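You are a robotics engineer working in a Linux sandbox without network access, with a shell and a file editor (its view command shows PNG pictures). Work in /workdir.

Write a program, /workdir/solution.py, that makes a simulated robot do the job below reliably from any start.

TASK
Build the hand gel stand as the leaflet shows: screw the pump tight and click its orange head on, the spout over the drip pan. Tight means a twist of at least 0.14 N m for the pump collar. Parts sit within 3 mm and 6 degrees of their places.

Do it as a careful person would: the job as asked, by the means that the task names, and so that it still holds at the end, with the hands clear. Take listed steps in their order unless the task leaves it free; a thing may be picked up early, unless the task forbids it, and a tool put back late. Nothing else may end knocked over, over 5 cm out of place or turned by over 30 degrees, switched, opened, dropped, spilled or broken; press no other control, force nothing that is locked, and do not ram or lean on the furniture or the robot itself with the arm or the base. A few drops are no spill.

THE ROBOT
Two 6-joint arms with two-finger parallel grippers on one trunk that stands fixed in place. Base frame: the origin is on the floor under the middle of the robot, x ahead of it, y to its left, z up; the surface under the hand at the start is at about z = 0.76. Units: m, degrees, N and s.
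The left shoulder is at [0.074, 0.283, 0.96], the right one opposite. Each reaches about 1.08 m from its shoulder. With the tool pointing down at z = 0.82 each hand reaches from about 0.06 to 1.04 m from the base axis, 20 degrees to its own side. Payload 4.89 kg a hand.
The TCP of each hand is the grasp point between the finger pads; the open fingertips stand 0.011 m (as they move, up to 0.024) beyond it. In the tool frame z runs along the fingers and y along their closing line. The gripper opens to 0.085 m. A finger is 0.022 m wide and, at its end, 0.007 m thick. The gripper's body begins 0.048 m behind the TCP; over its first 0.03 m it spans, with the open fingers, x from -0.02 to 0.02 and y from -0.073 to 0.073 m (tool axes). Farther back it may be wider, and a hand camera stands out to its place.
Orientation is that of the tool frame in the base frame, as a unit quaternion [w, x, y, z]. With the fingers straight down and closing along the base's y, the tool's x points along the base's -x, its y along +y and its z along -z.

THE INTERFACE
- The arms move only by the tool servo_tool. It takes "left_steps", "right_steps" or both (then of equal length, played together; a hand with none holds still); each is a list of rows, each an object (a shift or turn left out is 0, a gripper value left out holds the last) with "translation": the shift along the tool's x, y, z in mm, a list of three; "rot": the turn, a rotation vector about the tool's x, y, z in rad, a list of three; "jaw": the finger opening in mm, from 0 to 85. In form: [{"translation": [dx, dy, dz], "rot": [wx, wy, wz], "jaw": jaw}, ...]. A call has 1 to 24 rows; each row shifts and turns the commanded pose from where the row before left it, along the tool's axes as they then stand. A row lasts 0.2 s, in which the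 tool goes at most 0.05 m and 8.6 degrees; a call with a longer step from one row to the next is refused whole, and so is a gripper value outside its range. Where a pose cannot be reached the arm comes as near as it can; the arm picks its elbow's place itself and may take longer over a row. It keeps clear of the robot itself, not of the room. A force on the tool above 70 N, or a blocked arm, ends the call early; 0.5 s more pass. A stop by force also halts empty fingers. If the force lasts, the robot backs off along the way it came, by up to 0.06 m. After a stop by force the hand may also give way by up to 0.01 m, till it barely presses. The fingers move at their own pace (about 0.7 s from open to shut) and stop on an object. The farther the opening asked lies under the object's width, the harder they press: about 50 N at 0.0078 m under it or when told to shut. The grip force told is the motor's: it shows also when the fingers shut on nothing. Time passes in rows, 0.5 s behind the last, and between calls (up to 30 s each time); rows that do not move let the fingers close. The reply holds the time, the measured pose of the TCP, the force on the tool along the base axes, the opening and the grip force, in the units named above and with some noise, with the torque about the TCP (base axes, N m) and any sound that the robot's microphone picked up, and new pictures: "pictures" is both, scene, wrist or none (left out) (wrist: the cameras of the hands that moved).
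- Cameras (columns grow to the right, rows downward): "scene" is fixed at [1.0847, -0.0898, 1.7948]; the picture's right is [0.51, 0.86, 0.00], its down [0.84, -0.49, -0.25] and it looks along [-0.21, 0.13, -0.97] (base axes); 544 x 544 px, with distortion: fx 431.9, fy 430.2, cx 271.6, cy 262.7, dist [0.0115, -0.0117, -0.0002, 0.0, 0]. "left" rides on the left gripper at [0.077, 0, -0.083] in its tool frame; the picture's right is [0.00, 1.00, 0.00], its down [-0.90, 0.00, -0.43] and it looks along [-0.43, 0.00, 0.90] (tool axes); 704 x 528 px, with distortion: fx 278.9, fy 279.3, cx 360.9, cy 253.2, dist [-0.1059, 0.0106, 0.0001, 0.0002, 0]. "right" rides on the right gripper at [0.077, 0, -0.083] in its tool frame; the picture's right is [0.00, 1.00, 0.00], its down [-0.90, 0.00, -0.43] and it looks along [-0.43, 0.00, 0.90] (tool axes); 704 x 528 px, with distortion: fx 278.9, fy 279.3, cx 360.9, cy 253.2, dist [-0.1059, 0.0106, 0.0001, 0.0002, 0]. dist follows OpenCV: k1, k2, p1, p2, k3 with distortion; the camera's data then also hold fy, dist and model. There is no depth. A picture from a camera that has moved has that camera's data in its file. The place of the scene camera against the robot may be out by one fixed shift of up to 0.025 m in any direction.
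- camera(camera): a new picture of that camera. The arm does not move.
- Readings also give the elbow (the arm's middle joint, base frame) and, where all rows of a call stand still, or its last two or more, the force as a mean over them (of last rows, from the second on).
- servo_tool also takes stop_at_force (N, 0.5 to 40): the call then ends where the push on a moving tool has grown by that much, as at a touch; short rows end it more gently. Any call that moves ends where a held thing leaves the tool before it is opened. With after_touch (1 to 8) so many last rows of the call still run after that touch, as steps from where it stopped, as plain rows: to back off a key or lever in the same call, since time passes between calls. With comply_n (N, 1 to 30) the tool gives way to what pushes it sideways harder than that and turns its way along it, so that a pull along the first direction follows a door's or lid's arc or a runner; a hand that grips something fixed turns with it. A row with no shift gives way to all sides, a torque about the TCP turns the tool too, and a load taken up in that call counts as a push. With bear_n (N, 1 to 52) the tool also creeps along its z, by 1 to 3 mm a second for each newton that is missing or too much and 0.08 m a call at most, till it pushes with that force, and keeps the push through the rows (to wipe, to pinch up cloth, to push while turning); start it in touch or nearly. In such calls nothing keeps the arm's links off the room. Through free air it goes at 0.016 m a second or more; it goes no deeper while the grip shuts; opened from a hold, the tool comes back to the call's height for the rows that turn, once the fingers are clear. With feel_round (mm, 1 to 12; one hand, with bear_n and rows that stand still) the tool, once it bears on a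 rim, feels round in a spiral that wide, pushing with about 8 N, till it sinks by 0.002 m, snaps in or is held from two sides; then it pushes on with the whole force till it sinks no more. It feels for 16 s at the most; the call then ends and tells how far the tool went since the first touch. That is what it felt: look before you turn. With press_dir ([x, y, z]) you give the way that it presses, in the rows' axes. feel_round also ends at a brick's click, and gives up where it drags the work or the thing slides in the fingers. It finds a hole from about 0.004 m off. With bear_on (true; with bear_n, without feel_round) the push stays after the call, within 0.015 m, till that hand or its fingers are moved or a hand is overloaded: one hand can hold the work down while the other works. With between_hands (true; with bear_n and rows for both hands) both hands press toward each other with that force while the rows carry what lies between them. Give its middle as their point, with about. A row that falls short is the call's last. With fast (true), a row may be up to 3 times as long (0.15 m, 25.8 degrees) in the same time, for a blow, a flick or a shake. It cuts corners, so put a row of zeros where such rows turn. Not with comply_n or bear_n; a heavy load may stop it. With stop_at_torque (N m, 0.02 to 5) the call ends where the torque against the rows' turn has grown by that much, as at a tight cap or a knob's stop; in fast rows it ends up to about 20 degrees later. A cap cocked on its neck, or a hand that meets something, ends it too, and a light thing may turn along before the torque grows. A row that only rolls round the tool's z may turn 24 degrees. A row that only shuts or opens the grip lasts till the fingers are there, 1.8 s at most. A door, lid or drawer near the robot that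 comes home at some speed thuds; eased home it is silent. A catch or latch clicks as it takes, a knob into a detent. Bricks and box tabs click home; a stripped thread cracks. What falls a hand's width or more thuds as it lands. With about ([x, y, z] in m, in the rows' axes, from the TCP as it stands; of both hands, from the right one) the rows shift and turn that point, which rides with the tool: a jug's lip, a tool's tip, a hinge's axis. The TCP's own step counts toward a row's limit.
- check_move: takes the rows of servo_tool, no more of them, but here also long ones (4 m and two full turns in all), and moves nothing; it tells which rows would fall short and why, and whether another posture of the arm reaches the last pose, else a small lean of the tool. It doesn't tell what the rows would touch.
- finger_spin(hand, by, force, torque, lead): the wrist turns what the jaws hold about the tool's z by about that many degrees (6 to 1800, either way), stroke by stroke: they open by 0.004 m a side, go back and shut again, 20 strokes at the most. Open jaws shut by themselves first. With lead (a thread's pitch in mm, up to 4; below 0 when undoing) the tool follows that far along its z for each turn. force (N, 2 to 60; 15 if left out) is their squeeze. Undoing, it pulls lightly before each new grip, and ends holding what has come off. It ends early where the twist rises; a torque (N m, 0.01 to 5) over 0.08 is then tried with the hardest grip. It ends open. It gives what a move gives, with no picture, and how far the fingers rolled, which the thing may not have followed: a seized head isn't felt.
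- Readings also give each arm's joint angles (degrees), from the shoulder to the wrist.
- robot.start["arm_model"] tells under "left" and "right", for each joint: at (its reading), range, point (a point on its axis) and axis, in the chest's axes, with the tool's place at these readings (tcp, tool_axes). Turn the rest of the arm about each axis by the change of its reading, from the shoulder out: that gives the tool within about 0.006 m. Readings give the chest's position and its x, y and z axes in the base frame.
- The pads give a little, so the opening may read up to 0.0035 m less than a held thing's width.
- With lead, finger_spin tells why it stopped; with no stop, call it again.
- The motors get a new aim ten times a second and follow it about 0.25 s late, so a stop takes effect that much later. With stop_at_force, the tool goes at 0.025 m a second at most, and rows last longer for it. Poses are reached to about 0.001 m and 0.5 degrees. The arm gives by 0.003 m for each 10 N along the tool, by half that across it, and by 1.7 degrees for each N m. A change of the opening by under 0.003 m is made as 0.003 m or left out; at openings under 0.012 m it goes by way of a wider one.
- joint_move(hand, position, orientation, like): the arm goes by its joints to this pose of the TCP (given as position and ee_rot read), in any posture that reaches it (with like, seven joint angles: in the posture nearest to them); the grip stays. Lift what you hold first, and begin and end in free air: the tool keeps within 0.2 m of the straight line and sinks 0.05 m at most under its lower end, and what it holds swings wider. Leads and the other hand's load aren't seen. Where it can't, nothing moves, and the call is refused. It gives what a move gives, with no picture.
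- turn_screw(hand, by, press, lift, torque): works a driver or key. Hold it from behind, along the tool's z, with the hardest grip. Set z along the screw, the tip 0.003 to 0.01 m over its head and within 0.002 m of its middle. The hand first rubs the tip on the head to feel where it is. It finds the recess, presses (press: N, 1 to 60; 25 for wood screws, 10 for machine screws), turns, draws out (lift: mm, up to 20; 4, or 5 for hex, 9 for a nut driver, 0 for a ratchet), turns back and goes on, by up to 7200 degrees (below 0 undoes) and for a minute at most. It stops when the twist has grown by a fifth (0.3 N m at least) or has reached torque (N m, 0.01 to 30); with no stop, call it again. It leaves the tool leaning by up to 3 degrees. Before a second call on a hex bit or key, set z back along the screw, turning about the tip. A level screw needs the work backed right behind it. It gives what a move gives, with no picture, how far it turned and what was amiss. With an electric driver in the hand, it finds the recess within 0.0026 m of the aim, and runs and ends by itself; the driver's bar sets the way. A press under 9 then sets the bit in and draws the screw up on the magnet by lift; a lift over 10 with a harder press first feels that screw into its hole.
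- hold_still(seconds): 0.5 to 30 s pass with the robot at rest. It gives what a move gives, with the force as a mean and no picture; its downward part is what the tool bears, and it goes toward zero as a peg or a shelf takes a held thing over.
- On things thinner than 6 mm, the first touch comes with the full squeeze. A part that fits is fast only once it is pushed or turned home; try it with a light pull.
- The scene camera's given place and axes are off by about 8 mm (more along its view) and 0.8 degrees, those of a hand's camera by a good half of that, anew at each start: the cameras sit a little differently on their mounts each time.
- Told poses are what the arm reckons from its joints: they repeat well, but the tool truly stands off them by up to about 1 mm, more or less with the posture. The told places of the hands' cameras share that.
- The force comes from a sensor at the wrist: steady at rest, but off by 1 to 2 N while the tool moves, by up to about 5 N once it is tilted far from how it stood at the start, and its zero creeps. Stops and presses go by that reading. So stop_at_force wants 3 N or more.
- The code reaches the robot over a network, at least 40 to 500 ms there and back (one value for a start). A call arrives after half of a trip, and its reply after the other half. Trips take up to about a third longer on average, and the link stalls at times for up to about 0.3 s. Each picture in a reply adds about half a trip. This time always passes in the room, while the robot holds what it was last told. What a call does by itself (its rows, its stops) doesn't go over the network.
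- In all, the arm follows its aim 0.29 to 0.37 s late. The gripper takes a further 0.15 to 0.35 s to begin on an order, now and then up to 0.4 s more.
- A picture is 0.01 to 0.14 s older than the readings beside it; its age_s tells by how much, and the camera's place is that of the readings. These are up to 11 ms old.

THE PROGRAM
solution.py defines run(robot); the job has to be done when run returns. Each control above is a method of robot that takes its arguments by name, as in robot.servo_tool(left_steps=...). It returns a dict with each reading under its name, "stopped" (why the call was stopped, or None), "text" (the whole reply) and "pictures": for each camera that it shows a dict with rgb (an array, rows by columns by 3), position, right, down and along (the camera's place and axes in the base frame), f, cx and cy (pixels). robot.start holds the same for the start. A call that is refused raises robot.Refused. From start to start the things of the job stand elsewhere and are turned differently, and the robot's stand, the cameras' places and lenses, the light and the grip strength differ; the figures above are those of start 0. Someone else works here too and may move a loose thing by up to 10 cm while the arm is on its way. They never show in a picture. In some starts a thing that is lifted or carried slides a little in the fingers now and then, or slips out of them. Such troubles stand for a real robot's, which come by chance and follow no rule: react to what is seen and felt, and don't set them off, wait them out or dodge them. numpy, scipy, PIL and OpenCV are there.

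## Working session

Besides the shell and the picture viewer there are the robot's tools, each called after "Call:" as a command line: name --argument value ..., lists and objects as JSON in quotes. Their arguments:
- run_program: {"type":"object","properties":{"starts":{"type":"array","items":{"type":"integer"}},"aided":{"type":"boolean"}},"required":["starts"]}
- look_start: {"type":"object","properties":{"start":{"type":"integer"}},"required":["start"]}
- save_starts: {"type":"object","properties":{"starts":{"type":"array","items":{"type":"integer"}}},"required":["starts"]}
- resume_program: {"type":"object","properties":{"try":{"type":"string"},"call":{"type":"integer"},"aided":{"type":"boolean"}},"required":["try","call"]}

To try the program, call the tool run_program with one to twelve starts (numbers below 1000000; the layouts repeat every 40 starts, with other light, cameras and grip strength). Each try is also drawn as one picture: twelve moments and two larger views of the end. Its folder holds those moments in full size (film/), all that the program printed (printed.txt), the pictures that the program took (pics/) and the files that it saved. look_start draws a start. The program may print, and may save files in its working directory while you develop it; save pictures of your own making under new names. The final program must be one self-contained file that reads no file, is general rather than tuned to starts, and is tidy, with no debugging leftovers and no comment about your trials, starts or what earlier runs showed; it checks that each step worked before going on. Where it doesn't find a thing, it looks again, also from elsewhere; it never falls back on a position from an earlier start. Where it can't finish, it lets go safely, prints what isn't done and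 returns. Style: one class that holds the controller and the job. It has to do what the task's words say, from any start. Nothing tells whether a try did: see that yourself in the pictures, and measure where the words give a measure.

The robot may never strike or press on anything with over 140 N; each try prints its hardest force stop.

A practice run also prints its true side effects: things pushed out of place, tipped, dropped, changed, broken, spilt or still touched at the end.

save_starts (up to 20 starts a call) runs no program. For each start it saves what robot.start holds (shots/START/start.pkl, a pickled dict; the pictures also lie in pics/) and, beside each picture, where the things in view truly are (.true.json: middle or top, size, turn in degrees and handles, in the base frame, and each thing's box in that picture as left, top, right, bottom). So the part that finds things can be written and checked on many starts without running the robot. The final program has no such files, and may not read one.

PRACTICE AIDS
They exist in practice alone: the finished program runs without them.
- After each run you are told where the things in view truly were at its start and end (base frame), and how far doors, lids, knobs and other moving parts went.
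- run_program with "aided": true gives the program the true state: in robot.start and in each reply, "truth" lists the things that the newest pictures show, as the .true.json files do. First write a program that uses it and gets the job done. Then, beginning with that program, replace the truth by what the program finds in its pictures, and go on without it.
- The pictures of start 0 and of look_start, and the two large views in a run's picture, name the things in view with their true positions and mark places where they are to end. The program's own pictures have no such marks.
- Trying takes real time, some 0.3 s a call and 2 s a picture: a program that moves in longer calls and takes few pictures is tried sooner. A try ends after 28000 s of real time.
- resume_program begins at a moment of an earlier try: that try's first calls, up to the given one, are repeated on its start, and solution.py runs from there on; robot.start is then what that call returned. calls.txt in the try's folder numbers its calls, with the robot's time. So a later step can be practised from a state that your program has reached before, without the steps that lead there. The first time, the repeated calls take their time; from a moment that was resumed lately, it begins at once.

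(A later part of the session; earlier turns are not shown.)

View /workdir/tmp/m1.png

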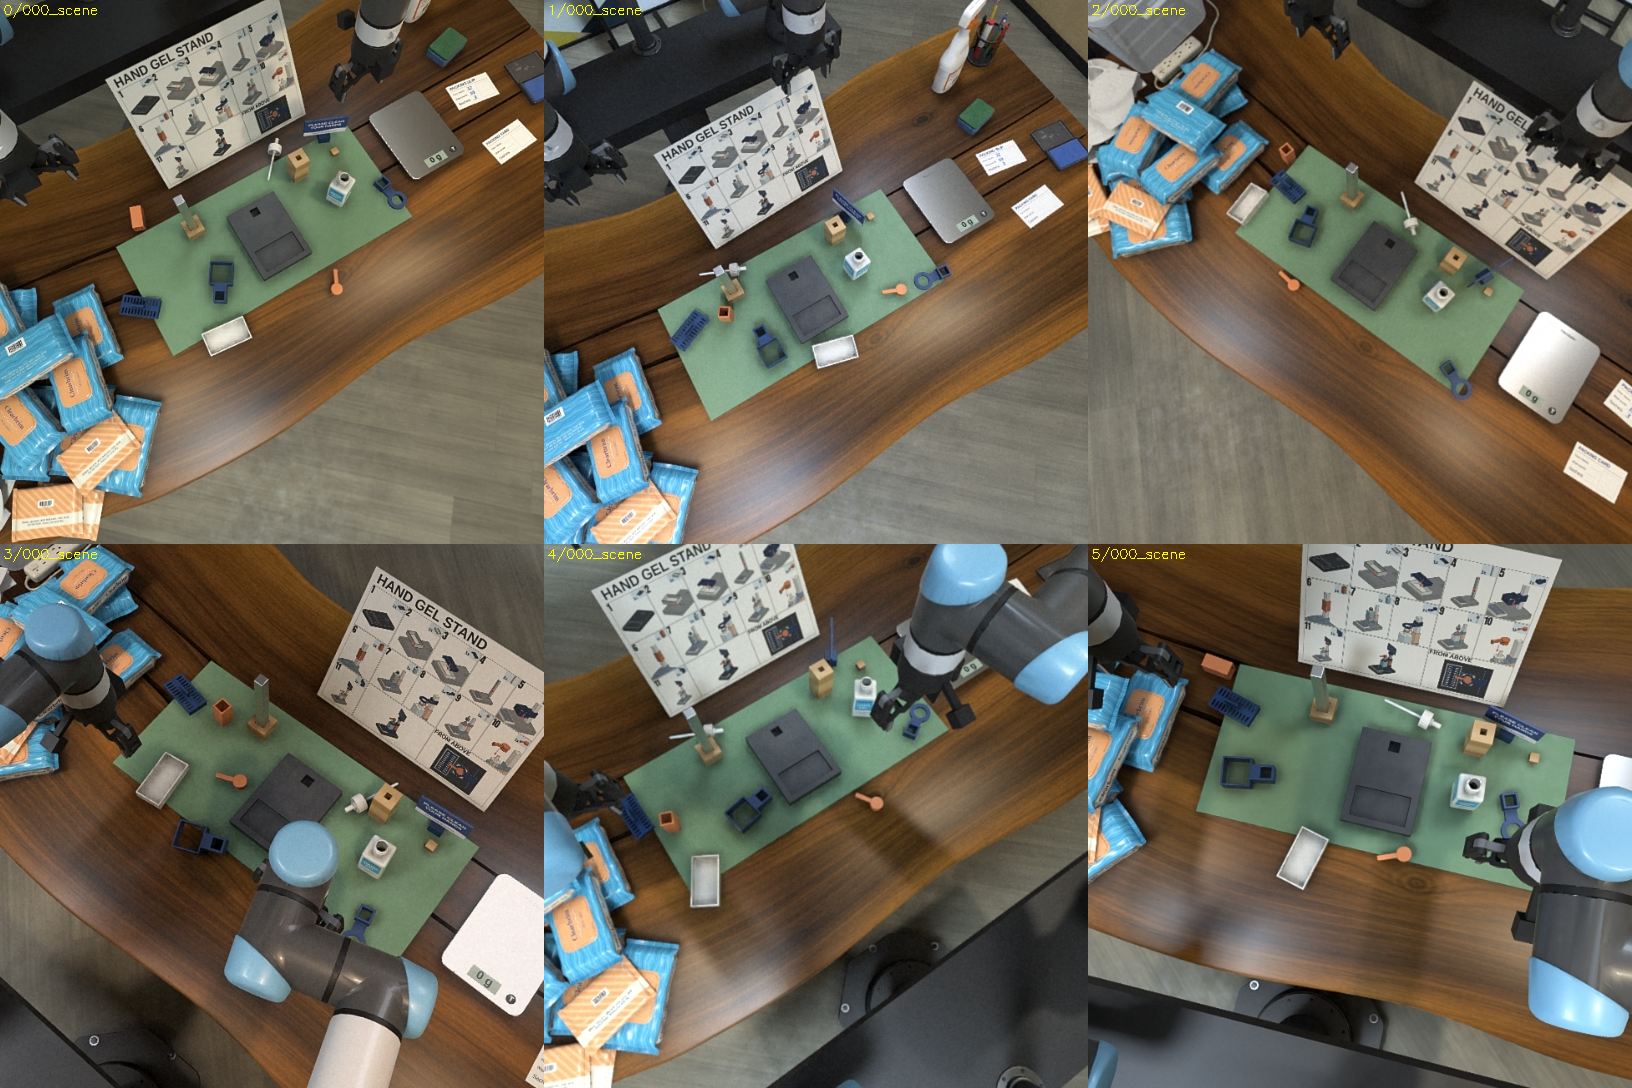

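View /workdir/tmp/m2.png

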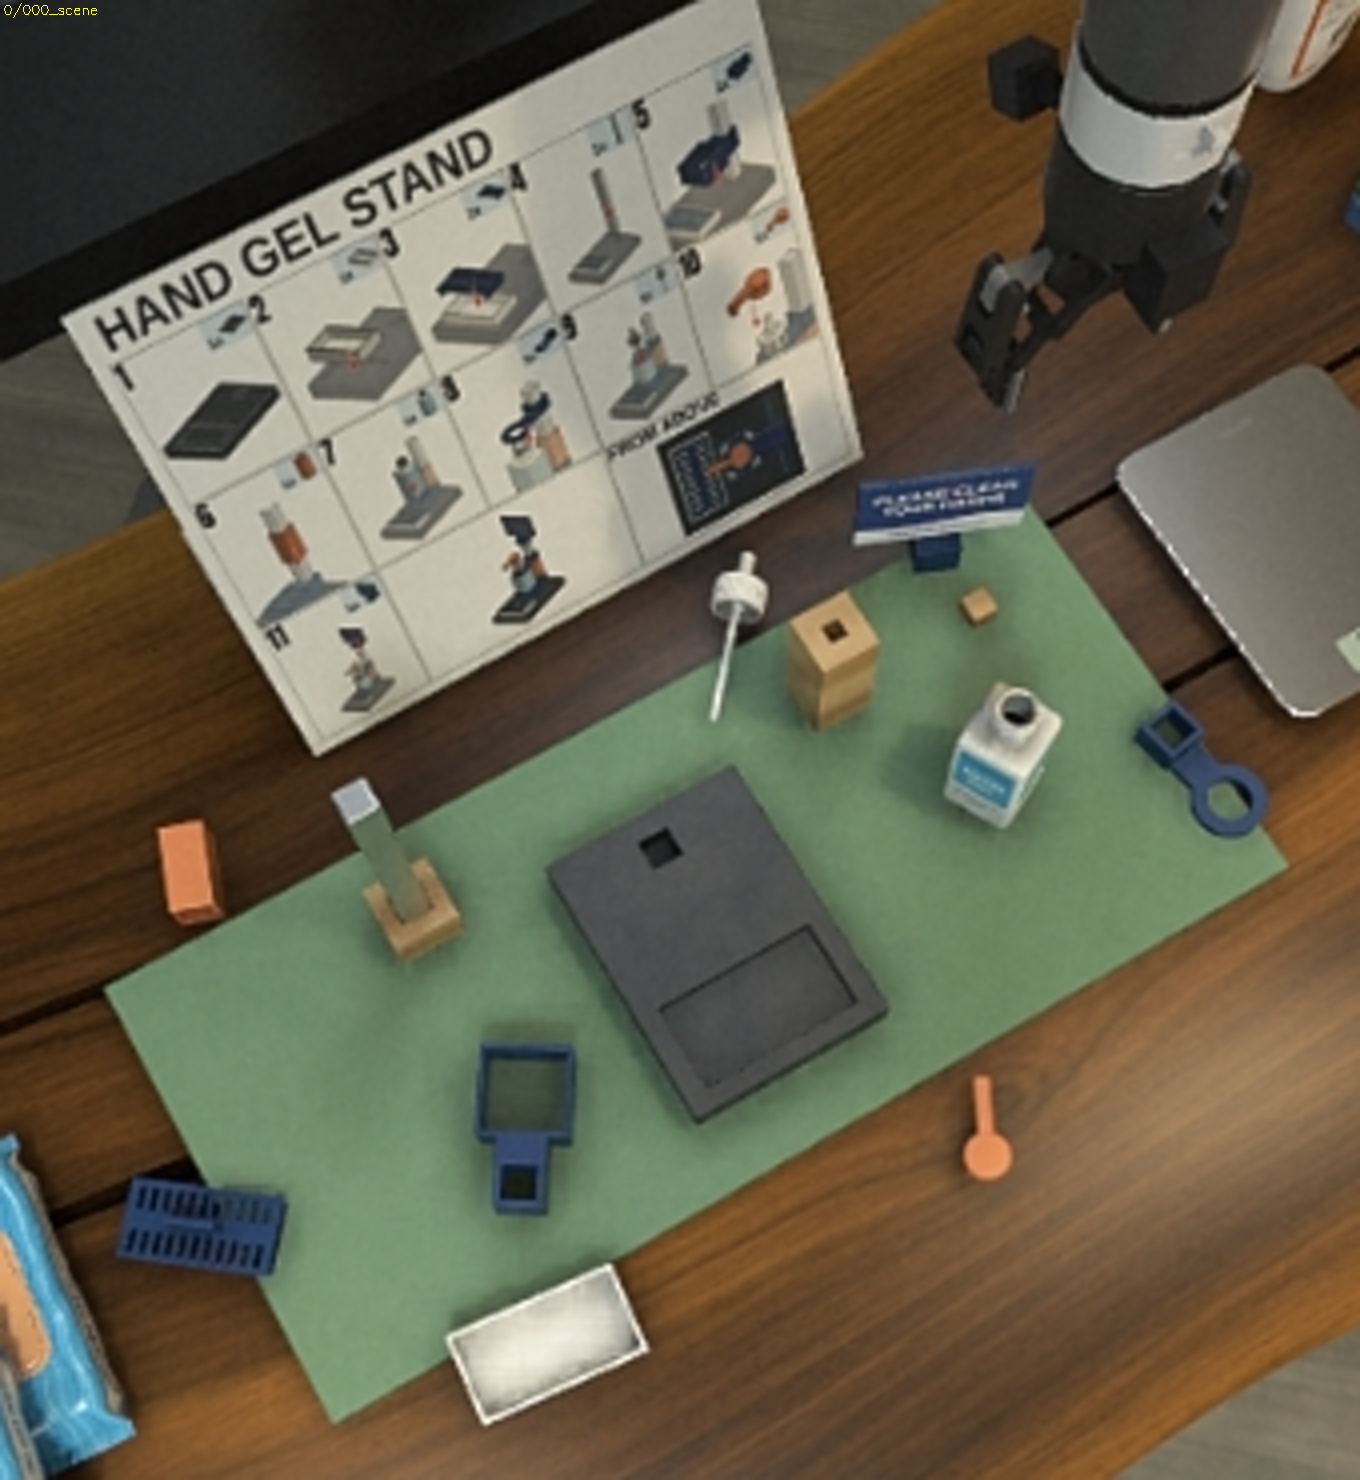

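```bash
cd /workdir; cat > tmp/tab.py <<'E'
import json,pickle,numpy as np,sys
T={}
for s in range(40):
    d={}
    for c in ['scene','left','right']:
        for t in json.load(open(f'shots/{s}/pics/000_{c}.true.json'))['things']: d[t['name']]=t
    T[s]=d
names=sorted({n for s in T for n in T[s]})
if __name__=='__main__':
  print(names)
  for n in sys.argv[1:]:
    print(n)
    for s in T:
        t=T[s].get(n)
        print(' ',s, None if t is None else (t['centre'],t.get('size'),t.get('yaw'),t.get('tilt'),t.get('foot_top_z')))
E
python3 tmp/tab.py "green parts board" "gel stand foot" "gel stand leaflet"; python3 -c "
import pickle
for s in range(40):
    d=pickle.load(open(f'shots/{s}/start.pkl','rb'))
    p=d['pictures']
    print(s,d['left_position'],d['right_position'],d['chest position'],p['scene']['position'],p['scene']['f'],p['scene']['rgb'].shape,p['left']['f'],p['left']['rgb'].shape)
"
```

```text
['bottle cradle', 'drip grid', 'drip pan', 'empty refill bottle', 'gel stand foot', 'gel stand leaflet', 'green parts board', 'hand gel sign', 'kitchen scale', 'kitchen scale tare button', 'neck ring', 'pump collar', 'pump head', 'spacer sleeve', 'square post', 'travel wipe sachet', 'wet wipe pack']
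green parts board
  0 ([0.79, 0.07, 0.808], [0.68, 0.31, 0.097], 90.0, 0, [0.76, 0.857])
  1 None
  2 None
  3 ([0.76, 0.03, 0.808], [0.68, 0.31, 0.097], -90.0, 0, [0.76, 0.857])
  4 ([0.71, -0.02, 0.808], [0.68, 0.31, 0.097], -90.0, 0, [0.76, 0.857])
  5 None
  6 ([0.71, -0.12, 0.808], [0.68, 0.31, 0.097], -90.0, 0, [0.76, 0.857])
  7 None
  8 ([0.74, 0.02, 0.808], [0.68, 0.31, 0.097], 90.0, 0, [0.76, 0.857])
  9 None
  10 ([0.74, -0.03, 0.808], [0.68, 0.31, 0.097], 90.0, 0, [0.76, 0.857])
  11 None
  12 ([0.79, 0.07, 0.808], [0.68, 0.31, 0.097], 90.0, 0, [0.76, 0.857])
  13 ([0.66, 0.03, 0.808], [0.68, 0.31, 0.097], -90.0, 0, [0.76, 0.857])
  14 None
  15 None
  16 ([0.71, -0.02, 0.808], [0.68, 0.31, 0.097], -90.0, 0, [0.76, 0.857])
  17 ([0.74, -0.03, 0.808], [0.68, 0.31, 0.097], 90.0, 0, [0.76, 0.857])
  18 ([0.79, -0.03, 0.808], [0.68, 0.31, 0.097], 90.0, 0, [0.76, 0.857])
  19 ([0.79, 0.02, 0.808], [0.68, 0.31, 0.097], 90.0, 0, [0.76, 0.857])
  20 ([0.74, -0.03, 0.808], [0.68, 0.31, 0.097], 90.0, 0, [0.76, 0.857])
  21 None
  22 ([0.71, -0.02, 0.808], [0.68, 0.31, 0.097], -90.0, 0, [0.76, 0.857])
  23 ([0.71, -0.02, 0.808], [0.68, 0.31, 0.097], -90.0, 0, [0.76, 0.857])
  24 ([0.74, -0.13, 0.808], [0.68, 0.31, 0.097], 90.0, 0, [0.76, 0.857])
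  25 ([0.79, -0.08, 0.808], [0.68, 0.31, 0.097], 90.0, 0, [0.76, 0.857])
  26 ([0.84, 0.07, 0.808], [0.68, 0.31, 0.097], 90.0, 0, [0.76, 0.857])
  27 ([0.76, 0.03, 0.808], [0.68, 0.31, 0.097], -90.0, 0, [0.76, 0.857])
  28 None
  29 ([0.74, -0.13, 0.808], [0.68, 0.31, 0.097], 90.0, 0, [0.76, 0.857])
  30 ([0.74, -0.03, 0.808], [0.68, 0.31, 0.097], 90.0, 0, [0.76, 0.857])
  31 ([0.79, -0.13, 0.808], [0.68, 0.31, 0.097], 90.0, 0, [0.76, 0.857])
  32 ([0.74, -0.03, 0.808], [0.68, 0.31, 0.097], 90.0, 0, [0.76, 0.857])
  33 None
  34 None
  35 ([0.66, -0.07, 0.808], [0.68, 0.31, 0.097], -90.0, 0, [0.76, 0.857])
  36 ([0.66, 0.03, 0.808], [0.68, 0.31, 0.097], -90.0, 0, [0.76, 0.857])
  37 ([0.74, -0.13, 0.808], [0.68, 0.31, 0.097], 90.0, 0, [0.76, 0.857])
  38 None
  39 ([0.79, -0.03, 0.808], [0.68, 0.31, 0.097], 90.0, 0, [0.76, 0.857])
gel stand foot
  0 ([0.807, 0.07, 0.783], [0.136, 0.186, 0.024], 90.0, 0, [0.771, 0.795])
  1 None
  2 None
  3 ([0.743, 0.03, 0.783], [0.136, 0.186, 0.024], -90.0, 0, [0.771, 0.795])
  4 ([0.693, -0.02, 0.783], [0.136, 0.186, 0.024], -90.0, 0, [0.771, 0.795])
  5 ([0.643, -0.07, 0.783], [0.136, 0.186, 0.024], -90.0, 0, [0.771, 0.795])
  6 ([0.693, -0.12, 0.783], [0.136, 0.186, 0.024], -90.0, 0, [0.771, 0.795])
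  7 ([0.743, 0.03, 0.783], [0.136, 0.186, 0.024], -90.0, 0, [0.771, 0.795])
  8 None
  9 None
  10 ([0.757, -0.03, 0.783], [0.136, 0.186, 0.024], 90.0, 0, [0.771, 0.795])
  11 None
  12 ([0.807, 0.07, 0.783], [0.136, 0.186, 0.024], 90.0, 0, [0.771, 0.795])
  13 ([0.643, 0.03, 0.783], [0.136, 0.186, 0.024], -90.0, 0, [0.771, 0.795])
  14 None
  15 None
  16 ([0.693, -0.02, 0.783], [0.136, 0.186, 0.024], -90.0, 0, [0.771, 0.795])
  17 ([0.757, -0.03, 0.783], [0.136, 0.186, 0.024], 90.0, 0, [0.771, 0.795])
  18 ([0.807, -0.03, 0.783], [0.136, 0.186, 0.024], 90.0, 0, [0.771, 0.795])
  19 ([0.807, 0.02, 0.783], [0.136, 0.186, 0.024], 90.0, 0, [0.771, 0.795])
  20 ([0.757, -0.03, 0.783], [0.136, 0.186, 0.024], 90.0, 0, [0.771, 0.795])
  21 None
  22 ([0.693, -0.02, 0.783], [0.136, 0.186, 0.024], -90.0, 0, [0.771, 0.795])
  23 ([0.693, -0.02, 0.783], [0.136, 0.186, 0.024], -90.0, 0, [0.771, 0.795])
  24 ([0.757, -0.13, 0.783], [0.136, 0.186, 0.024], 90.0, 0, [0.771, 0.795])
  25 ([0.807, -0.08, 0.783], [0.136, 0.186, 0.024], 90.0, 0, [0.771, 0.795])
  26 ([0.857, 0.07, 0.783], [0.136, 0.186, 0.024], 90.0, 0, [0.771, 0.795])
  27 ([0.743, 0.03, 0.783], [0.136, 0.186, 0.024], -90.0, 0, [0.771, 0.795])
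  28 None
  29 ([0.757, -0.13, 0.783], [0.136, 0.186, 0.024], 90.0, 0, [0.771, 0.795])
  30 ([0.757, -0.03, 0.783], [0.136, 0.186, 0.024], 90.0, 0, [0.771, 0.795])
  31 ([0.807, -0.13, 0.783], [0.136, 0.186, 0.024], 90.0, 0, [0.771, 0.795])
  32 ([0.757, -0.03, 0.783], [0.136, 0.186, 0.024], 90.0, 0, [0.771, 0.795])
  33 None
  34 ([0.793, -0.02, 0.783], [0.136, 0.186, 0.024], -90.0, 0, [0.771, 0.795])
  35 ([0.643, -0.07, 0.783], [0.136, 0.186, 0.024], -90.0, 0, [0.771, 0.795])
  36 ([0.643, 0.03, 0.783], [0.136, 0.186, 0.024], -90.0, 0, [0.771, 0.795])
  37 ([0.757, -0.13, 0.783], [0.136, 0.186, 0.024], 90.0, 0, [0.771, 0.795])
  38 None
  39 ([0.807, -0.03, 0.783], [0.136, 0.186, 0.024], 90.0, 0, [0.771, 0.795])
gel stand leaflet
  0 ([0.461, 0.124, 0.893], [0.42, 0.193, 0.265], 91.0, 0, [0.76, 1.025])
  1 ([0.499, 0.084, 0.893], [0.42, 0.193, 0.265], 94.0, 0, [0.76, 1.025])
  2 ([0.469, 0.136, 0.893], [0.42, 0.193, 0.265], 87.0, 0, [0.76, 1.025])
  3 None
  4 None
  5 None
  6 None
  7 None
  8 ([0.442, 0.024, 0.893], [0.42, 0.193, 0.265], 91.0, 0, [0.76, 1.025])
  9 None
  10 ([0.401, 0.025, 0.893], [0.42, 0.193, 0.265], 91.0, 0, [0.76, 1.025])
  11 ([0.47, 0.01, 0.893], [0.42, 0.193, 0.265], 90.0, 0, [0.76, 1.025])
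  12 ([0.446, 0.083, 0.893], [0.42, 0.193, 0.265], 92.0, 0, [0.76, 1.025])
  13 None
  14 ([0.467, -0.039, 0.893], [0.42, 0.193, 0.265], 93.0, 0, [0.76, 1.025])
  15 None
  16 None
  17 ([0.399, 0.0, 0.893], [0.42, 0.193, 0.265], 92.0, 0, [0.76, 1.025])
  18 ([0.448, 0.105, 0.893], [0.42, 0.193, 0.265], 94.0, 0, [0.76, 1.025])
  19 ([0.463, 0.006, 0.893], [0.42, 0.193, 0.265], 90.0, 0, [0.76, 1.025])
  20 ([0.399, -0.016, 0.893], [0.42, 0.193, 0.265], 91.0, 0, [0.76, 1.025])
  21 ([0.417, -0.157, 0.893], [0.42, 0.193, 0.265], 86.0, 0, [0.76, 1.025])
  22 None
  23 None
  24 ([0.411, -0.141, 0.893], [0.42, 0.193, 0.265], 89.0, 0, [0.76, 1.025])
  25 ([0.475, -0.152, 0.893], [0.42, 0.193, 0.265], 88.0, 0, [0.76, 1.025])
  26 ([0.52, 0.11, 0.893], [0.42, 0.193, 0.265], 90.0, 0, [0.76, 1.025])
  27 None
  28 ([0.469, 0.039, 0.893], [0.42, 0.193, 0.265], 93.0, 0, [0.76, 1.025])
  29 ([0.42, -0.09, 0.893], [0.42, 0.193, 0.265], 90.0, 0, [0.76, 1.025])
  30 ([0.42, 0.01, 0.893], [0.42, 0.193, 0.265], 90.0, 0, [0.76, 1.025])
  31 ([0.46, -0.106, 0.893], [0.42, 0.193, 0.265], 89.0, 0, [0.76, 1.025])
  32 ([0.427, -0.056, 0.893], [0.42, 0.193, 0.265], 85.0, 0, [0.76, 1.025])
  33 None
  34 None
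  35 None
  36 None
  37 ([0.412, -0.1, 0.893], [0.42, 0.193, 0.265], 92.0, 0, [0.76, 1.025])
  38 ([0.455, -0.01, 0.893], [0.42, 0.193, 0.265], 91.0, 0, [0.76, 1.025])
  39 ([0.445, 0.026, 0.893], [0.42, 0.193, 0.265], 93.0, 0, [0.76, 1.025])
0 [0.6978, 0.353, 1.034] [0.6334, -0.2629, 1.1189] [-0.0002, -0.0001, 0.9601] [ 1.0847 -0.0898  1.7948] 431.9 (544, 544, 3) 278.9 (528, 704, 3)
1 [0.5126, 0.2266, 1.0989] [0.5486, -0.2448, 1.122] [0.0002, 0.0, 0.96] [ 1.0935 -0.074   1.8225] 420.1 (544, 544, 3) 278.9 (528, 704, 3)
2 [0.5392, 0.1532, 1.1242] [0.5426, -0.3769, 1.0551] [-0.0001, -0.0001, 0.96] [1.0452 0.0693 1.8127] 425.5 (544, 544, 3) 278.9 (528, 704, 3)
3 [0.5795, 0.2758, 1.0473] [0.5438, -0.1388, 1.0418] [-0.0, -0.0001, 0.9602] [ 0.3188 -0.2475  2.0652] 700.9 (544, 544, 3) 278.9 (528, 704, 3)
4 [0.647, 0.3481, 1.092] [0.5385, -0.1547, 1.0889] [0.0001, 0.0, 0.9601] [0.3285 0.1689 1.7239] 464.2 (544, 544, 3) 278.9 (528, 704, 3)
5 [0.6444, 0.2999, 1.0817] [0.4971, -0.2592, 1.1053] [0.0002, -0.0002, 0.9602] [ 0.404  -0.074   1.8238] 567.0 (544, 544, 3) 278.9 (528, 704, 3)
6 [0.5318, 0.177, 1.1229] [0.5427, -0.2468, 1.1139] [0.0, -0.0001, 0.9599] [ 0.3517 -0.0079  2.1437] 748.9 (544, 544, 3) 278.9 (528, 704, 3)
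7 [0.5226, 0.3229, 1.0481] [0.5372, -0.1597, 1.055] [-0.0, -0.0, 0.9599] [0.459 0.124 1.856] 487.3 (544, 544, 3) 278.9 (528, 704, 3)
8 [0.5477, 0.1178, 1.103] [0.6129, -0.3232, 1.0715] [-0.0, 0.0002, 0.9601] [ 1.4205 -0.8104  1.6763] 724.8 (544, 544, 3) 278.9 (528, 704, 3)
9 [0.6059, 0.3266, 1.0731] [0.6772, -0.3014, 1.0348] [0.0, 0.0001, 0.9599] [ 0.2355 -0.2802  2.1727] 590.9 (544, 544, 3) 278.9 (528, 704, 3)
10 [0.5983, 0.1566, 1.0591] [0.6528, -0.2818, 1.0589] [-0.0, 0.0002, 0.9602] [ 0.9895 -0.1834  1.7866] 538.5 (544, 544, 3) 278.9 (528, 704, 3)
11 [0.5236, 0.1994, 1.1363] [0.5376, -0.2846, 1.0712] [0.0001, 0.0002, 0.9602] [ 1.0332 -0.1421  1.8164] 415.9 (544, 544, 3) 278.9 (528, 704, 3)
12 [0.5252, 0.2759, 1.0497] [0.5433, -0.1379, 1.0364] [-0.0, -0.0001, 0.9601] [0.9991 0.3166 1.7463] 461.9 (544, 544, 3) 278.9 (528, 704, 3)
13 [0.6402, 0.3692, 1.1025] [0.5405, -0.148, 1.0414] [0.0001, -0.0, 0.9599] [0.2773 0.1748 1.7288] 455.4 (544, 544, 3) 278.9 (528, 704, 3)
14 [0.5415, 0.1442, 1.1122] [0.5487, -0.3725, 1.0955] [0.0, 0.0001, 0.9599] [ 1.1527 -0.1304  1.8233] 543.8 (544, 544, 3) 278.9 (528, 704, 3)
15 [0.6337, 0.3935, 1.0352] [0.5432, -0.1387, 1.0711] [-0.0, 0.0, 0.9599] [0.4729 0.2889 1.7622] 525.2 (544, 544, 3) 278.9 (528, 704, 3)
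16 [0.5575, 0.2689, 1.0612] [0.5238, -0.2002, 1.0293] [0.0001, -0.0, 0.9601] [0.442  0.1693 1.813 ] 467.2 (544, 544, 3) 278.9 (528, 704, 3)
17 [0.5345, 0.1703, 1.1336] [0.6528, -0.2822, 1.068] [0.0002, -0.0001, 0.9601] [ 1.0032e+00 -1.7000e-03  1.7980e+00] 489.9 (544, 544, 3) 278.9 (528, 704, 3)
18 [0.6612, 0.2896, 1.0414] [0.5385, -0.2671, 1.1292] [0.0001, -0.0, 0.9601] [1.1088 0.0232 1.8413] 485.9 (544, 544, 3) 278.9 (528, 704, 3)
19 [0.6313, 0.2275, 1.0398] [0.4771, -0.294, 1.133] [0.0, -0.0002, 0.9601] [ 1.0398 -0.1903  1.8029] 427.9 (544, 544, 3) 278.9 (528, 704, 3)
20 [0.5257, 0.1935, 1.0515] [0.5636, -0.299, 1.0712] [0.0001, 0.0001, 0.96] [1.1518 0.1225 1.7778] 467.2 (544, 544, 3) 278.9 (528, 704, 3)
21 [0.471, 0.0588, 1.1325] [0.5704, -0.46, 1.0439] [0.0001, -0.0, 0.9599] [ 0.9806 -0.2385  1.7611] 467.0 (544, 544, 3) 278.9 (528, 704, 3)
22 [0.6873, 0.3529, 1.0347] [0.5304, -0.1807, 1.0285] [-0.0, -0.0001, 0.96] [ 0.3542 -0.6871  1.3895] 489.3 (544, 544, 3) 278.9 (528, 704, 3)
23 [0.625, 0.3427, 1.122] [0.5723, -0.2345, 1.0863] [-0.0001, 0.0001, 0.9599] [0.2995 0.006  1.7327] 463.0 (544, 544, 3) 278.9 (528, 704, 3)
24 [0.554, 0.0867, 1.1257] [0.6244, -0.3721, 1.0857] [0.0001, -0.0001, 0.9601] [ 0.9707 -0.1976  1.7869] 453.3 (544, 544, 3) 278.9 (528, 704, 3)
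25 [0.554, 0.0864, 1.1174] [0.4773, -0.2934, 1.1295] [0.0, -0.0, 0.96] [ 1.0375 -0.1024  1.834 ] 463.5 (544, 544, 3) 278.9 (528, 704, 3)
26 [0.572, 0.2209, 1.092] [0.529, -0.185, 1.0743] [-0.0001, 0.0, 0.9601] [1.0968 0.2047 1.756 ] 435.8 (544, 544, 3) 278.9 (528, 704, 3)
27 [0.4736, 0.3001, 1.1359] [0.5414, -0.1441, 1.1061] [0.0, 0.0001, 0.96] [0.5656 0.086  1.7916] 481.3 (544, 544, 3) 278.9 (528, 704, 3)
28 [0.5354, 0.1664, 1.1239] [0.6223, -0.3558, 1.0343] [-0.0, 0.0001, 0.9599] [ 1.0467 -0.2269  1.7571] 466.7 (544, 544, 3) 278.9 (528, 704, 3)
29 [0.5512, 0.1011, 1.0279] [0.5304, -0.4768, 1.1012] [-0.0001, 0.0, 0.96] [ 1.2876 -0.1043  2.1618] 735.5 (544, 544, 3) 278.9 (528, 704, 3)
30 [0.5894, 0.2726, 1.0582] [0.5609, -0.2292, 1.1283] [0.0, 0.0002, 0.96] [ 1.0907 -0.1825  1.7446] 474.2 (544, 544, 3) 278.9 (528, 704, 3)
31 [0.6021, 0.1134, 1.037] [0.6281, -0.4613, 1.1039] [0.0, -0.0, 0.96] [ 1.15   -0.089   1.6993] 510.3 (544, 544, 3) 278.9 (528, 704, 3)
32 [0.5405, 0.1487, 1.1188] [0.5521, -0.3429, 1.0687] [0.0002, 0.0001, 0.96] [ 1.1497 -0.1155  1.7975] 502.3 (544, 544, 3) 278.9 (528, 704, 3)
33 [0.6047, 0.3294, 1.0573] [0.5354, -0.1646, 1.1207] [0.0001, -0.0001, 0.9601] [0.3671 0.225  1.7218] 478.0 (544, 544, 3) 278.9 (528, 704, 3)
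34 [0.5554, 0.2086, 1.0461] [0.5198, -0.2087, 1.0892] [0.0, 0.0, 0.9602] [ 0.4746 -0.1471  1.7639] 561.3 (544, 544, 3) 278.9 (528, 704, 3)
35 [0.6079, 0.2471, 1.091] [0.6024, -0.2104, 1.0624] [-0.0001, -0.0002, 0.96] [ 0.4143 -0.016   1.8478] 455.4 (544, 544, 3) 278.9 (528, 704, 3)
36 [0.4917, 0.2697, 1.1371] [0.5439, -0.1347, 1.1012] [0.0001, 0.0001, 0.9601] [0.3862 0.0652 1.7478] 516.1 (544, 544, 3) 278.9 (528, 704, 3)
37 [0.5534, 0.0873, 1.0827] [0.4333, -0.429, 1.0728] [-0.0001, 0.0, 0.96] [ 0.9415 -0.1742  1.8333] 474.5 (544, 544, 3) 278.9 (528, 704, 3)
38 [0.5914, 0.1931, 1.0874] [0.498, -0.2571, 1.1122] [-0.0001, -0.0, 0.9601] [1.0242 0.0193 1.7871] 446.9 (544, 544, 3) 278.9 (528, 704, 3)
39 [0.543, 0.1404, 1.0995] [0.565, -0.2775, 1.0739] [-0.0001, -0.0, 0.9601] [1.0687 0.2576 1.7512] 462.4 (544, 544, 3) 278.9 (528, 704, 3)
```

```bash
cd /workdir; cat > tmp/tab2.py <<'E'
import sys; sys.path.insert(0,'tmp')
from tab import *
short={'drip pan':'pan','drip grid':'grid','square post':'post','bottle cradle':'cradle','spacer sleeve':'sleeve','empty refill bottle':'bottle','neck ring':'ring','pump collar':'pump','pump head':'head','hand gel sign':'sign'}
for n in short:
    print(n, {tuple(T[s][n]['size']) for s in T if n in T[s]})
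    out=[]
    for s in T:
        t=T[s].get(n); b=T[s].get('gel stand foot')
        if t is None: out.append(f'{s}:-'); continue
        c=t['centre']
        out.append(f"{s}:({c[0]:.2f},{c[1]:.2f},{c[2]:.3f}) y{t['yaw']:.0f} t{t['tilt']}")
    print('  '+' | '.join(out))
E
python3 tmp/tab2.py
```

```text
drip pan {(0.104, 0.056, 0.021)}
  0:(0.97,-0.14,0.777) y-96 t12 | 1:(1.00,0.01,0.779) y75 t13 | 2:(0.87,-0.39,0.777) y-178 t14 | 3:(0.64,0.26,0.781) y-173 t0 | 4:(0.56,0.28,0.781) y150 t0 | 5:(0.47,0.05,0.777) y166 t7 | 6:(0.52,0.03,0.777) y-120 t7 | 7:(0.56,0.27,0.776) y106 t12 | 8:(0.88,-0.29,0.781) y-84 t0 | 9:(0.52,0.30,0.770) y89 t0 | 10:(0.77,-0.26,0.781) y-3 t0 | 11:(0.99,-0.24,0.777) y-11 t7 | 12:(0.82,-0.08,0.781) y65 t0 | 13:(0.48,0.22,0.777) y107 t10 | 14:(0.99,-0.39,0.770) y72 t0 | 15:(0.54,0.32,0.779) y29 t9 | 16:(0.56,0.22,0.781) y-76 t0 | 17:(0.93,-0.32,0.777) y-149 t7 | 18:(1.00,-0.01,0.770) y172 t0 | 19:(0.91,-0.14,0.781) y38 t0 | 20:(0.95,-0.26,0.770) y-60 t0 | 21:(0.77,-0.25,0.781) y8 t0 | 22:(0.57,0.21,0.781) y-176 t0 | 23:(0.51,0.09,0.770) y-89 t0 | 24:(0.82,-0.44,0.781) y-90 t0 | 25:(0.94,-0.25,0.781) y-59 t0 | 26:(0.92,-0.15,0.781) y-31 t0 | 27:(0.67,0.24,0.781) y87 t0 | 28:(0.94,-0.27,0.781) y-176 t0 | 29:(0.92,-0.36,0.778) y-26 t8 | 30:(0.92,-0.02,0.778) y175 t8 | 31:(0.85,-0.43,0.781) y120 t0 | 32:(0.90,-0.32,0.780) y175 t11 | 33:(0.53,0.24,0.777) y87 t13 | 34:(0.78,0.23,0.781) y-12 t0 | 35:(0.49,0.25,0.779) y128 t10 | 36:(0.54,0.22,0.781) y94 t0 | 37:(0.90,-0.44,0.780) y-93 t21 | 38:(0.97,-0.02,0.778) y-143 t8 | 39:(0.86,-0.25,0.781) y-23 t0
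drip grid {(0.096, 0.048, 0.029)}
  0:(0.80,-0.28,0.780) y-129 t7 | 1:(0.78,-0.27,0.785) y-66 t0 | 2:(0.77,-0.34,0.780) y81 t7 | 3:(0.82,0.36,0.780) y-104 t7 | 4:(0.77,0.34,0.780) y-177 t15 | 5:(0.72,0.26,0.780) y-107 t7 | 6:(0.84,0.12,0.780) y156 t7 | 7:(0.85,0.38,0.780) y92 t7 | 8:(0.62,-0.24,0.785) y-28 t0 | 9:(0.86,0.32,0.780) y-78 t7 | 10:(0.59,-0.30,0.785) y-94 t0 | 11:(0.75,-0.31,0.785) y-54 t0 | 12:(0.79,-0.22,0.785) y154 t0 | 13:(0.73,0.35,0.780) y-79 t7 | 14:(0.71,-0.40,0.785) y-124 t0 | 15:(0.87,0.28,0.780) y-28 t7 | 16:(0.77,0.23,0.785) y-19 t0 | 17:(0.72,-0.30,0.785) y121 t0 | 18:(0.70,-0.38,0.780) y162 t7 | 19:(0.65,-0.31,0.780) y-17 t7 | 20:(0.75,-0.31,0.785) y-154 t0 | 21:(0.58,-0.47,0.780) y82 t7 | 22:(0.74,0.28,0.785) y-12 t0 | 23:(0.71,0.15,0.785) y112 t0 | 24:(0.57,-0.42,0.780) y109 t7 | 25:(0.72,-0.29,0.785) y174 t0 | 26:(0.67,-0.20,0.780) y-106 t7 | 27:(0.76,0.34,0.780) y94 t7 | 28:(0.77,-0.32,0.780) y39 t7 | 29:(0.66,-0.46,0.780) y42 t7 | 30:(0.68,-0.23,0.785) y-179 t0 | 31:(0.64,-0.39,0.780) y175 t7 | 32:(0.73,-0.35,0.780) y86 t7 | 33:(0.89,0.20,0.780) y93 t16 | 34:(0.91,0.32,0.780) y-139 t7 | 35:(0.83,0.14,0.780) y90 t17 | 36:(0.65,0.21,0.785) y-152 t0 | 37:(0.57,-0.37,0.780) y164 t7 | 38:(0.69,-0.40,0.785) y-152 t0 | 39:(0.69,-0.31,0.785) y-173 t0
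square post {(0.02, 0.02, 0.19)}
  0:(0.69,-0.08,0.866) y90 t0 | 1:(0.74,-0.13,0.866) y90 t0 | 2:(0.69,-0.18,0.866) y90 t0 | 3:(0.85,0.18,0.866) y-90 t0 | 4:(0.81,0.13,0.866) y-90 t0 | 5:(0.76,0.08,0.866) y-90 t0 | 6:(0.81,0.03,0.866) y-90 t0 | 7:(0.85,0.18,0.866) y-90 t0 | 8:(0.65,-0.13,0.866) y90 t0 | 9:(0.81,0.13,0.866) y-90 t0 | 10:(0.65,-0.18,0.866) y90 t0 | 11:(0.69,-0.18,0.866) y90 t0 | 12:(0.69,-0.08,0.866) y90 t0 | 13:(0.76,0.18,0.866) y-90 t0 | 14:(0.69,-0.28,0.866) y90 t0 | 15:(0.81,0.13,0.866) y-90 t0 | 16:(0.81,0.13,0.866) y-90 t0 | 17:(0.65,-0.18,0.866) y90 t0 | 18:(0.69,-0.18,0.866) y90 t0 | 19:(0.69,-0.13,0.866) y90 t0 | 20:(0.65,-0.18,0.866) y90 t0 | 21:(0.65,-0.28,0.866) y90 t0 | 22:(0.81,0.13,0.866) y-90 t0 | 23:(0.81,0.13,0.866) y-90 t0 | 24:(0.65,-0.28,0.866) y90 t0 | 25:(0.69,-0.23,0.866) y90 t0 | 26:(0.74,-0.08,0.866) y90 t0 | 27:(0.85,0.18,0.866) y-90 t0 | 28:(0.69,-0.13,0.866) y90 t0 | 29:(0.65,-0.28,0.866) y90 t0 | 30:(0.65,-0.18,0.866) y90 t0 | 31:(0.69,-0.28,0.866) y90 t0 | 32:(0.65,-0.18,0.866) y90 t0 | 33:(0.81,0.13,0.866) y-90 t0 | 34:(0.91,0.13,0.866) y-90 t0 | 35:(0.76,0.08,0.866) y-90 t0 | 36:(0.76,0.18,0.866) y-90 t0 | 37:(0.65,-0.28,0.866) y90 t0 | 38:(0.69,-0.23,0.866) y90 t0 | 39:(0.69,-0.18,0.866) y90 t0
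bottle cradle {(0.056, 0.099, 0.03)}
  0:(0.85,-0.09,0.786) y-122 t0 | 1:(0.91,-0.12,0.786) y90 t0 | 2:(0.82,-0.23,0.786) y106 t0 | 3:(0.59,0.12,0.783) y-158 t11 | 4:(0.64,0.12,0.786) y-169 t0 | 5:(0.60,0.19,0.786) y-170 t0 | 6:(0.53,0.17,0.782) y-79 t8 | 7:(0.56,0.06,0.775) y162 t0 | 8:(0.89,-0.12,0.786) y167 t0 | 9:(0.63,0.10,0.786) y-104 t0 | 10:(0.94,-0.15,0.780) y-143 t10 | 11:(0.86,-0.17,0.786) y90 t0 | 12:(0.94,-0.06,0.786) y73 t0 | 13:(0.63,0.28,0.786) y-167 t0 | 14:(0.87,-0.26,0.786) y111 t0 | 15:(0.51,0.16,0.781) y110 t6 | 16:(0.67,0.13,0.786) y108 t0 | 17:(0.85,-0.19,0.786) y-33 t0 | 18:(0.91,-0.16,0.786) y65 t0 | 19:(1.00,0.12,0.775) y107 t0 | 20:(0.95,-0.01,0.775) y79 t0 | 21:(0.93,-0.23,0.775) y-179 t0 | 22:(0.59,0.13,0.786) y-99 t0 | 23:(0.52,-0.09,0.782) y100 t7 | 24:(0.83,-0.28,0.786) y-4 t0 | 25:(0.97,0.00,0.782) y156 t8 | 26:(0.90,-0.05,0.786) y-93 t0 | 27:(0.56,0.04,0.780) y161 t9 | 28:(0.98,-0.05,0.780) y-161 t10 | 29:(0.80,-0.48,0.782) y-108 t16 | 30:(0.92,-0.17,0.781) y-2 t14 | 31:(0.98,-0.27,0.781) y56 t8 | 32:(0.82,-0.16,0.786) y85 t0 | 33:(0.68,0.29,0.786) y-55 t0 | 34:(0.77,0.11,0.786) y79 t0 | 35:(0.48,0.06,0.782) y-81 t8 | 36:(0.47,0.06,0.780) y16 t11 | 37:(0.81,-0.26,0.786) y-70 t0 | 38:(0.93,-0.38,0.786) y69 t0 | 39:(0.98,-0.14,0.781) y88 t8
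spacer sleeve {(0.028, 0.028, 0.056)}
  0:(0.60,-0.19,0.774) y-108 t90 | 1:(0.79,-0.17,0.799) y-31 t0 | 2:(0.70,-0.39,0.788) y-12 t0 | 3:(0.82,0.26,0.799) y82 t0 | 4:(0.70,0.28,0.799) y-110 t0 | 5:(0.80,0.31,0.774) y141 t90 | 6:(0.76,0.27,0.774) y158 t90 | 7:(0.78,0.24,0.799) y-71 t0 | 8:(0.67,-0.38,0.774) y7 t90 | 9:(0.86,0.21,0.799) y68 t0 | 10:(0.71,-0.35,0.799) y-68 t0 | 11:(0.67,-0.27,0.799) y115 t0 | 12:(0.71,-0.26,0.799) y-95 t0 | 13:(0.83,0.22,0.788) y-21 t0 | 14:(0.83,-0.52,0.774) y37 t90 | 15:(0.76,0.24,0.799) y43 t0 | 16:(0.80,0.34,0.788) y3 t0 | 17:(0.54,-0.33,0.774) y-97 t90 | 18:(0.67,-0.29,0.799) y8 t0 | 19:(0.74,-0.29,0.799) y136 t0 | 20:(0.65,-0.23,0.799) y175 t0 | 21:(0.71,-0.33,0.799) y111 t0 | 22:(0.91,0.28,0.774) y-87 t90 | 23:(0.75,0.32,0.799) y159 t0 | 24:(0.70,-0.36,0.799) y166 t0 | 25:(0.59,-0.40,0.774) y92 t90 | 26:(0.83,-0.23,0.799) y-6 t0 | 27:(0.93,0.33,0.788) y-21 t0 | 28:(0.59,-0.24,0.774) y122 t90 | 29:(0.65,-0.34,0.799) y-24 t0 | 30:(0.60,-0.33,0.799) y-126 t0 | 31:(0.65,-0.45,0.799) y95 t0 | 32:(0.65,-0.24,0.799) y-15 t0 | 33:(0.81,0.29,0.799) y27 t0 | 34:(0.91,0.20,0.799) y-172 t0 | 35:(0.73,0.27,0.799) y98 t0 | 36:(0.79,0.27,0.799) y-119 t0 | 37:(0.68,-0.45,0.799) y-177 t0 | 38:(0.58,-0.28,0.774) y70 t90 | 39:(0.79,-0.16,0.799) y138 t0
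empty refill bottle {(0.048, 0.048, 0.111)}
  0:(0.80,0.28,0.826) y-63 t0 | 1:(0.85,0.17,0.826) y94 t0 | 2:(0.79,0.14,0.826) y-9 t0 | 3:(0.76,-0.17,0.826) y-175 t0 | 4:(0.71,-0.22,0.826) y144 t0 | 5:(0.65,-0.22,0.826) y-86 t0 | 6:(0.73,-0.45,0.826) y-144 t0 | 7:(0.76,-0.14,0.826) y-11 t0 | 8:(0.71,0.36,0.826) y101 t0 | 9:(0.83,-0.43,0.802) y24 t90 | 10:(0.75,0.12,0.826) y94 t0 | 11:(0.80,0.16,0.826) y-136 t0 | 12:(0.81,0.18,0.826) y-25 t0 | 13:(0.65,-0.12,0.826) y-86 t0 | 14:(0.64,0.20,0.826) y-4 t0 | 15:(0.70,-0.17,0.826) y-86 t0 | 16:(0.71,-0.15,0.826) y134 t0 | 17:(0.75,0.12,0.826) y94 t0 | 18:(0.80,0.12,0.826) y94 t0 | 19:(0.80,0.17,0.826) y94 t0 | 20:(0.69,0.38,0.802) y-9 t90 | 21:(0.75,0.02,0.826) y94 t0 | 22:(0.91,-0.22,0.788) y126 t100 | 23:(0.70,-0.15,0.826) y15 t0 | 24:(0.75,0.03,0.826) y-153 t0 | 25:(0.73,0.26,0.826) y18 t0 | 26:(0.86,0.18,0.826) y82 t0 | 27:(0.74,-0.09,0.826) y-177 t0 | 28:(0.80,0.14,0.826) y-165 t0 | 29:(0.75,0.29,0.802) y-97 t90 | 30:(0.70,0.29,0.826) y-116 t0 | 31:(0.79,-0.01,0.826) y-33 t0 | 32:(0.69,0.39,0.802) y-86 t90 | 33:(0.70,-0.17,0.826) y-86 t0 | 34:(0.87,-0.34,0.826) y74 t0 | 35:(0.69,-0.46,0.802) y90 t83 | 36:(0.65,-0.12,0.826) y-86 t0 | 37:(0.75,0.18,0.826) y-70 t0 | 38:(0.79,0.04,0.826) y24 t0 | 39:(0.58,0.23,0.784) y-50 t90
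neck ring {(0.048, 0.095, 0.02)}
  0:(0.87,0.40,0.781) y100 t0 | 1:(0.97,0.33,0.781) y-7 t0 | 2:(0.92,0.29,0.781) y159 t0 | 3:(0.63,-0.22,0.781) y-78 t0 | 4:(0.61,-0.31,0.781) y30 t0 | 5:(0.63,-0.32,0.781) y-69 t0 | 6:(0.53,-0.13,0.776) y164 t13 | 7:(0.67,-0.23,0.781) y139 t0 | 8:(0.92,0.01,0.777) y-55 t9 | 9:(0.64,-0.34,0.781) y-70 t0 | 10:(0.94,0.07,0.770) y-172 t0 | 11:(0.89,0.26,0.781) y98 t0 | 12:(0.82,0.39,0.781) y-57 t0 | 13:(0.59,-0.29,0.781) y-63 t0 | 14:(0.85,0.17,0.781) y81 t0 | 15:(0.60,-0.28,0.781) y-123 t0 | 16:(0.60,-0.28,0.781) y145 t0 | 17:(0.90,0.12,0.780) y-31 t17 | 18:(0.86,0.27,0.781) y52 t0 | 19:(0.86,0.27,0.781) y-27 t0 | 20:(0.94,0.10,0.770) y157 t0 | 21:(0.79,0.14,0.781) y-79 t0 | 22:(0.67,-0.28,0.781) y150 t0 | 23:(0.61,-0.34,0.781) y-92 t0 | 24:(0.75,0.20,0.781) y-130 t0 | 25:(0.99,0.12,0.776) y108 t7 | 26:(0.89,0.35,0.781) y41 t0 | 27:(0.70,-0.27,0.781) y-179 t0 | 28:(0.87,0.31,0.781) y-167 t0 | 29:(0.85,0.09,0.781) y103 t0 | 30:(0.81,0.24,0.781) y-76 t0 | 31:(0.83,0.14,0.781) y-120 t0 | 32:(0.79,0.29,0.781) y-83 t0 | 33:(0.68,-0.31,0.781) y163 t0 | 34:(0.61,-0.04,0.770) y-148 t0 | 35:(0.59,-0.31,0.781) y-91 t0 | 36:(0.60,-0.23,0.781) y129 t0 | 37:(0.87,0.06,0.781) y-135 t0 | 38:(0.83,0.25,0.781) y-24 t0 | 39:(0.88,0.28,0.781) y-132 t0
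pump collar {(0.034, 0.034, 0.121)}
  0:(0.63,0.19,0.777) y-42 t90 | 1:(0.69,-0.13,0.788) y-106 t90 | 2:(0.65,-0.04,0.788) y-41 t90 | 3:(0.86,-0.09,0.788) y-25 t90 | 4:(0.86,0.13,0.788) y82 t90 | 5:(0.79,-0.09,0.788) y116 t90 | 6:(0.89,-0.23,0.787) y108 t89 | 7:(0.79,0.17,0.788) y-134 t90 | 8:(0.62,0.28,0.788) y-71 t90 | 9:(0.90,-0.04,0.777) y-22 t90 | 10:(0.58,-0.01,0.776) y137 t89 | 11:(0.61,0.09,0.790) y5 t93 | 12:(0.64,0.27,0.777) y8 t90 | 13:(0.79,0.04,0.788) y-107 t90 | 14:(0.76,0.03,0.788) y145 t90 | 15:(0.86,0.00,0.788) y23 t90 | 16:(0.89,-0.13,0.777) y-96 t90 | 17:(0.59,0.01,0.777) y0 t90 | 18:(0.64,-0.18,0.788) y-81 t90 | 19:(0.61,-0.14,0.787) y-75 t88 | 20:(0.58,-0.00,0.777) y47 t90 | 21:(0.68,-0.01,0.788) y-35 t90 | 22:(0.73,0.12,0.788) y161 t90 | 23:(0.87,0.01,0.777) y-168 t90 | 24:(0.58,0.04,0.788) y45 t90 | 25:(0.59,-0.08,0.776) y-177 t89 | 26:(0.68,-0.03,0.776) y-37 t89 | 27:(0.89,-0.05,0.788) y-88 t90 | 28:(0.66,-0.03,0.788) y69 t90 | 29:(0.58,-0.08,0.777) y0 t90 | 30:(0.56,0.14,0.777) y63 t90 | 31:(0.67,-0.20,0.788) y84 t90 | 32:(0.63,-0.01,0.788) y-71 t90 | 33:(0.88,-0.03,0.788) y33 t90 | 34:(0.83,-0.27,0.788) y-87 t90 | 35:(0.88,-0.25,0.777) y11 t90 | 36:(0.84,-0.05,0.777) y108 t90 | 37:(0.60,-0.19,0.788) y42 t90 | 38:(0.64,-0.11,0.777) y35 t90 | 39:(0.73,0.10,0.788) y31 t90
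pump head {(0.029, 0.064, 0.019)}
  0:(0.99,0.15,0.769) y-119 t0 | 1:(0.95,0.22,0.780) y-22 t0 | 2:(0.96,-0.18,0.769) y-7 t0 | 3:(0.72,0.15,0.780) y-158 t0 | 4:(0.52,-0.10,0.769) y122 t0 | 5:(0.51,-0.12,0.780) y-158 t0 | 6:(0.59,-0.31,0.780) y130 t0 | 7:(0.62,-0.13,0.780) y160 t0 | 8:(0.77,-0.11,0.780) y49 t0 | 9:(0.58,-0.14,0.780) y115 t0 | 10:(0.84,0.24,0.780) y20 t0 | 11:(0.98,-0.04,0.769) y-79 t0 | 12:(0.96,0.07,0.769) y7 t0 | 13:(0.46,0.05,0.769) y-83 t0 | 14:(0.98,-0.06,0.769) y-27 t0 | 15:(0.53,0.03,0.769) y-179 t0 | 16:(0.51,-0.17,0.769) y-83 t0 | 17:(0.90,-0.07,0.780) y110 t0 | 18:(0.95,0.07,0.780) y106 t0 | 19:(0.87,0.17,0.780) y147 t0 | 20:(0.77,0.15,0.780) y171 t0 | 21:(0.93,-0.05,0.769) y-177 t0 | 22:(0.52,-0.13,0.769) y-35 t0 | 23:(0.60,-0.17,0.780) y85 t0 | 24:(0.88,0.06,0.780) y-152 t0 | 25:(0.84,0.16,0.780) y63 t0 | 26:(0.93,0.23,0.780) y-9 t0 | 27:(0.57,-0.10,0.769) y-30 t0 | 28:(0.95,0.13,0.780) y157 t0 | 29:(0.90,-0.02,0.780) y117 t0 | 30:(0.92,0.15,0.769) y-42 t0 | 31:(0.97,-0.14,0.769) y13 t0 | 32:(0.89,-0.06,0.780) y172 t0 | 33:(0.52,-0.08,0.769) y110 t0 | 34:(0.69,-0.18,0.780) y54 t0 | 35:(0.57,-0.41,0.780) y14 t0 | 36:(0.52,-0.11,0.780) y145 t0 | 37:(0.92,-0.22,0.774) y110 t19 | 38:(0.93,0.12,0.780) y-35 t0 | 39:(0.99,0.07,0.769) y10 t0
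hand gel sign {(0.11, 0.03, 0.09)}
  0:(0.64,0.33,0.816) y-113 t0 | 1:(0.71,0.23,0.816) y13 t0 | 2:(0.67,0.21,0.816) y158 t0 | 3:(0.90,-0.22,0.816) y-87 t0 | 4:(0.86,-0.23,0.816) y146 t0 | 5:(0.79,-0.28,0.816) y-105 t0 | 6:(0.81,-0.34,0.816) y1 t0 | 7:(0.89,-0.23,0.816) y-13 t0 | 8:(0.55,0.17,0.795) y-89 t60 | 9:(0.78,-0.24,0.816) y-9 t0 | 10:(0.73,0.20,0.816) y-23 t0 | 11:(0.71,0.20,0.816) y79 t0 | 12:(0.74,0.30,0.816) y-179 t0 | 13:(0.76,-0.23,0.816) y-90 t0 | 14:(0.59,0.08,0.781) y-87 t82 | 15:(0.84,-0.22,0.816) y39 t0 | 16:(0.84,-0.28,0.816) y18 t0 | 17:(0.59,0.20,0.816) y-171 t0 | 18:(0.66,0.20,0.816) y136 t0 | 19:(0.72,0.26,0.816) y-104 t0 | 20:(0.61,0.22,0.816) y133 t0 | 21:(0.54,0.03,0.792) y-94 t66 | 22:(0.81,-0.28,0.816) y-90 t0 | 23:(0.84,-0.09,0.816) y-120 t0 | 24:(0.60,0.14,0.816) y11 t0 | 25:(0.55,0.16,0.771) y-85 t101 | 26:(0.64,0.21,0.786) y-90 t75 | 27:(0.87,-0.17,0.816) y-142 t0 | 28:(0.66,0.26,0.816) y168 t0 | 29:(0.57,0.09,0.805) y99 t0 | 30:(0.59,-0.10,0.816) y-145 t0 | 31:(0.65,0.10,0.816) y-39 t0 | 32:(0.60,0.23,0.816) y-21 t0 | 33:(0.85,-0.26,0.816) y35 t0 | 34:(0.99,-0.05,0.805) y102 t0 | 35:(0.76,-0.34,0.816) y-90 t0 | 36:(0.78,-0.17,0.816) y-172 t0 | 37:(0.55,-0.01,0.805) y81 t0 | 38:(0.61,-0.01,0.805) y-70 t0 | 39:(0.59,0.12,0.771) y-85 t101
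```

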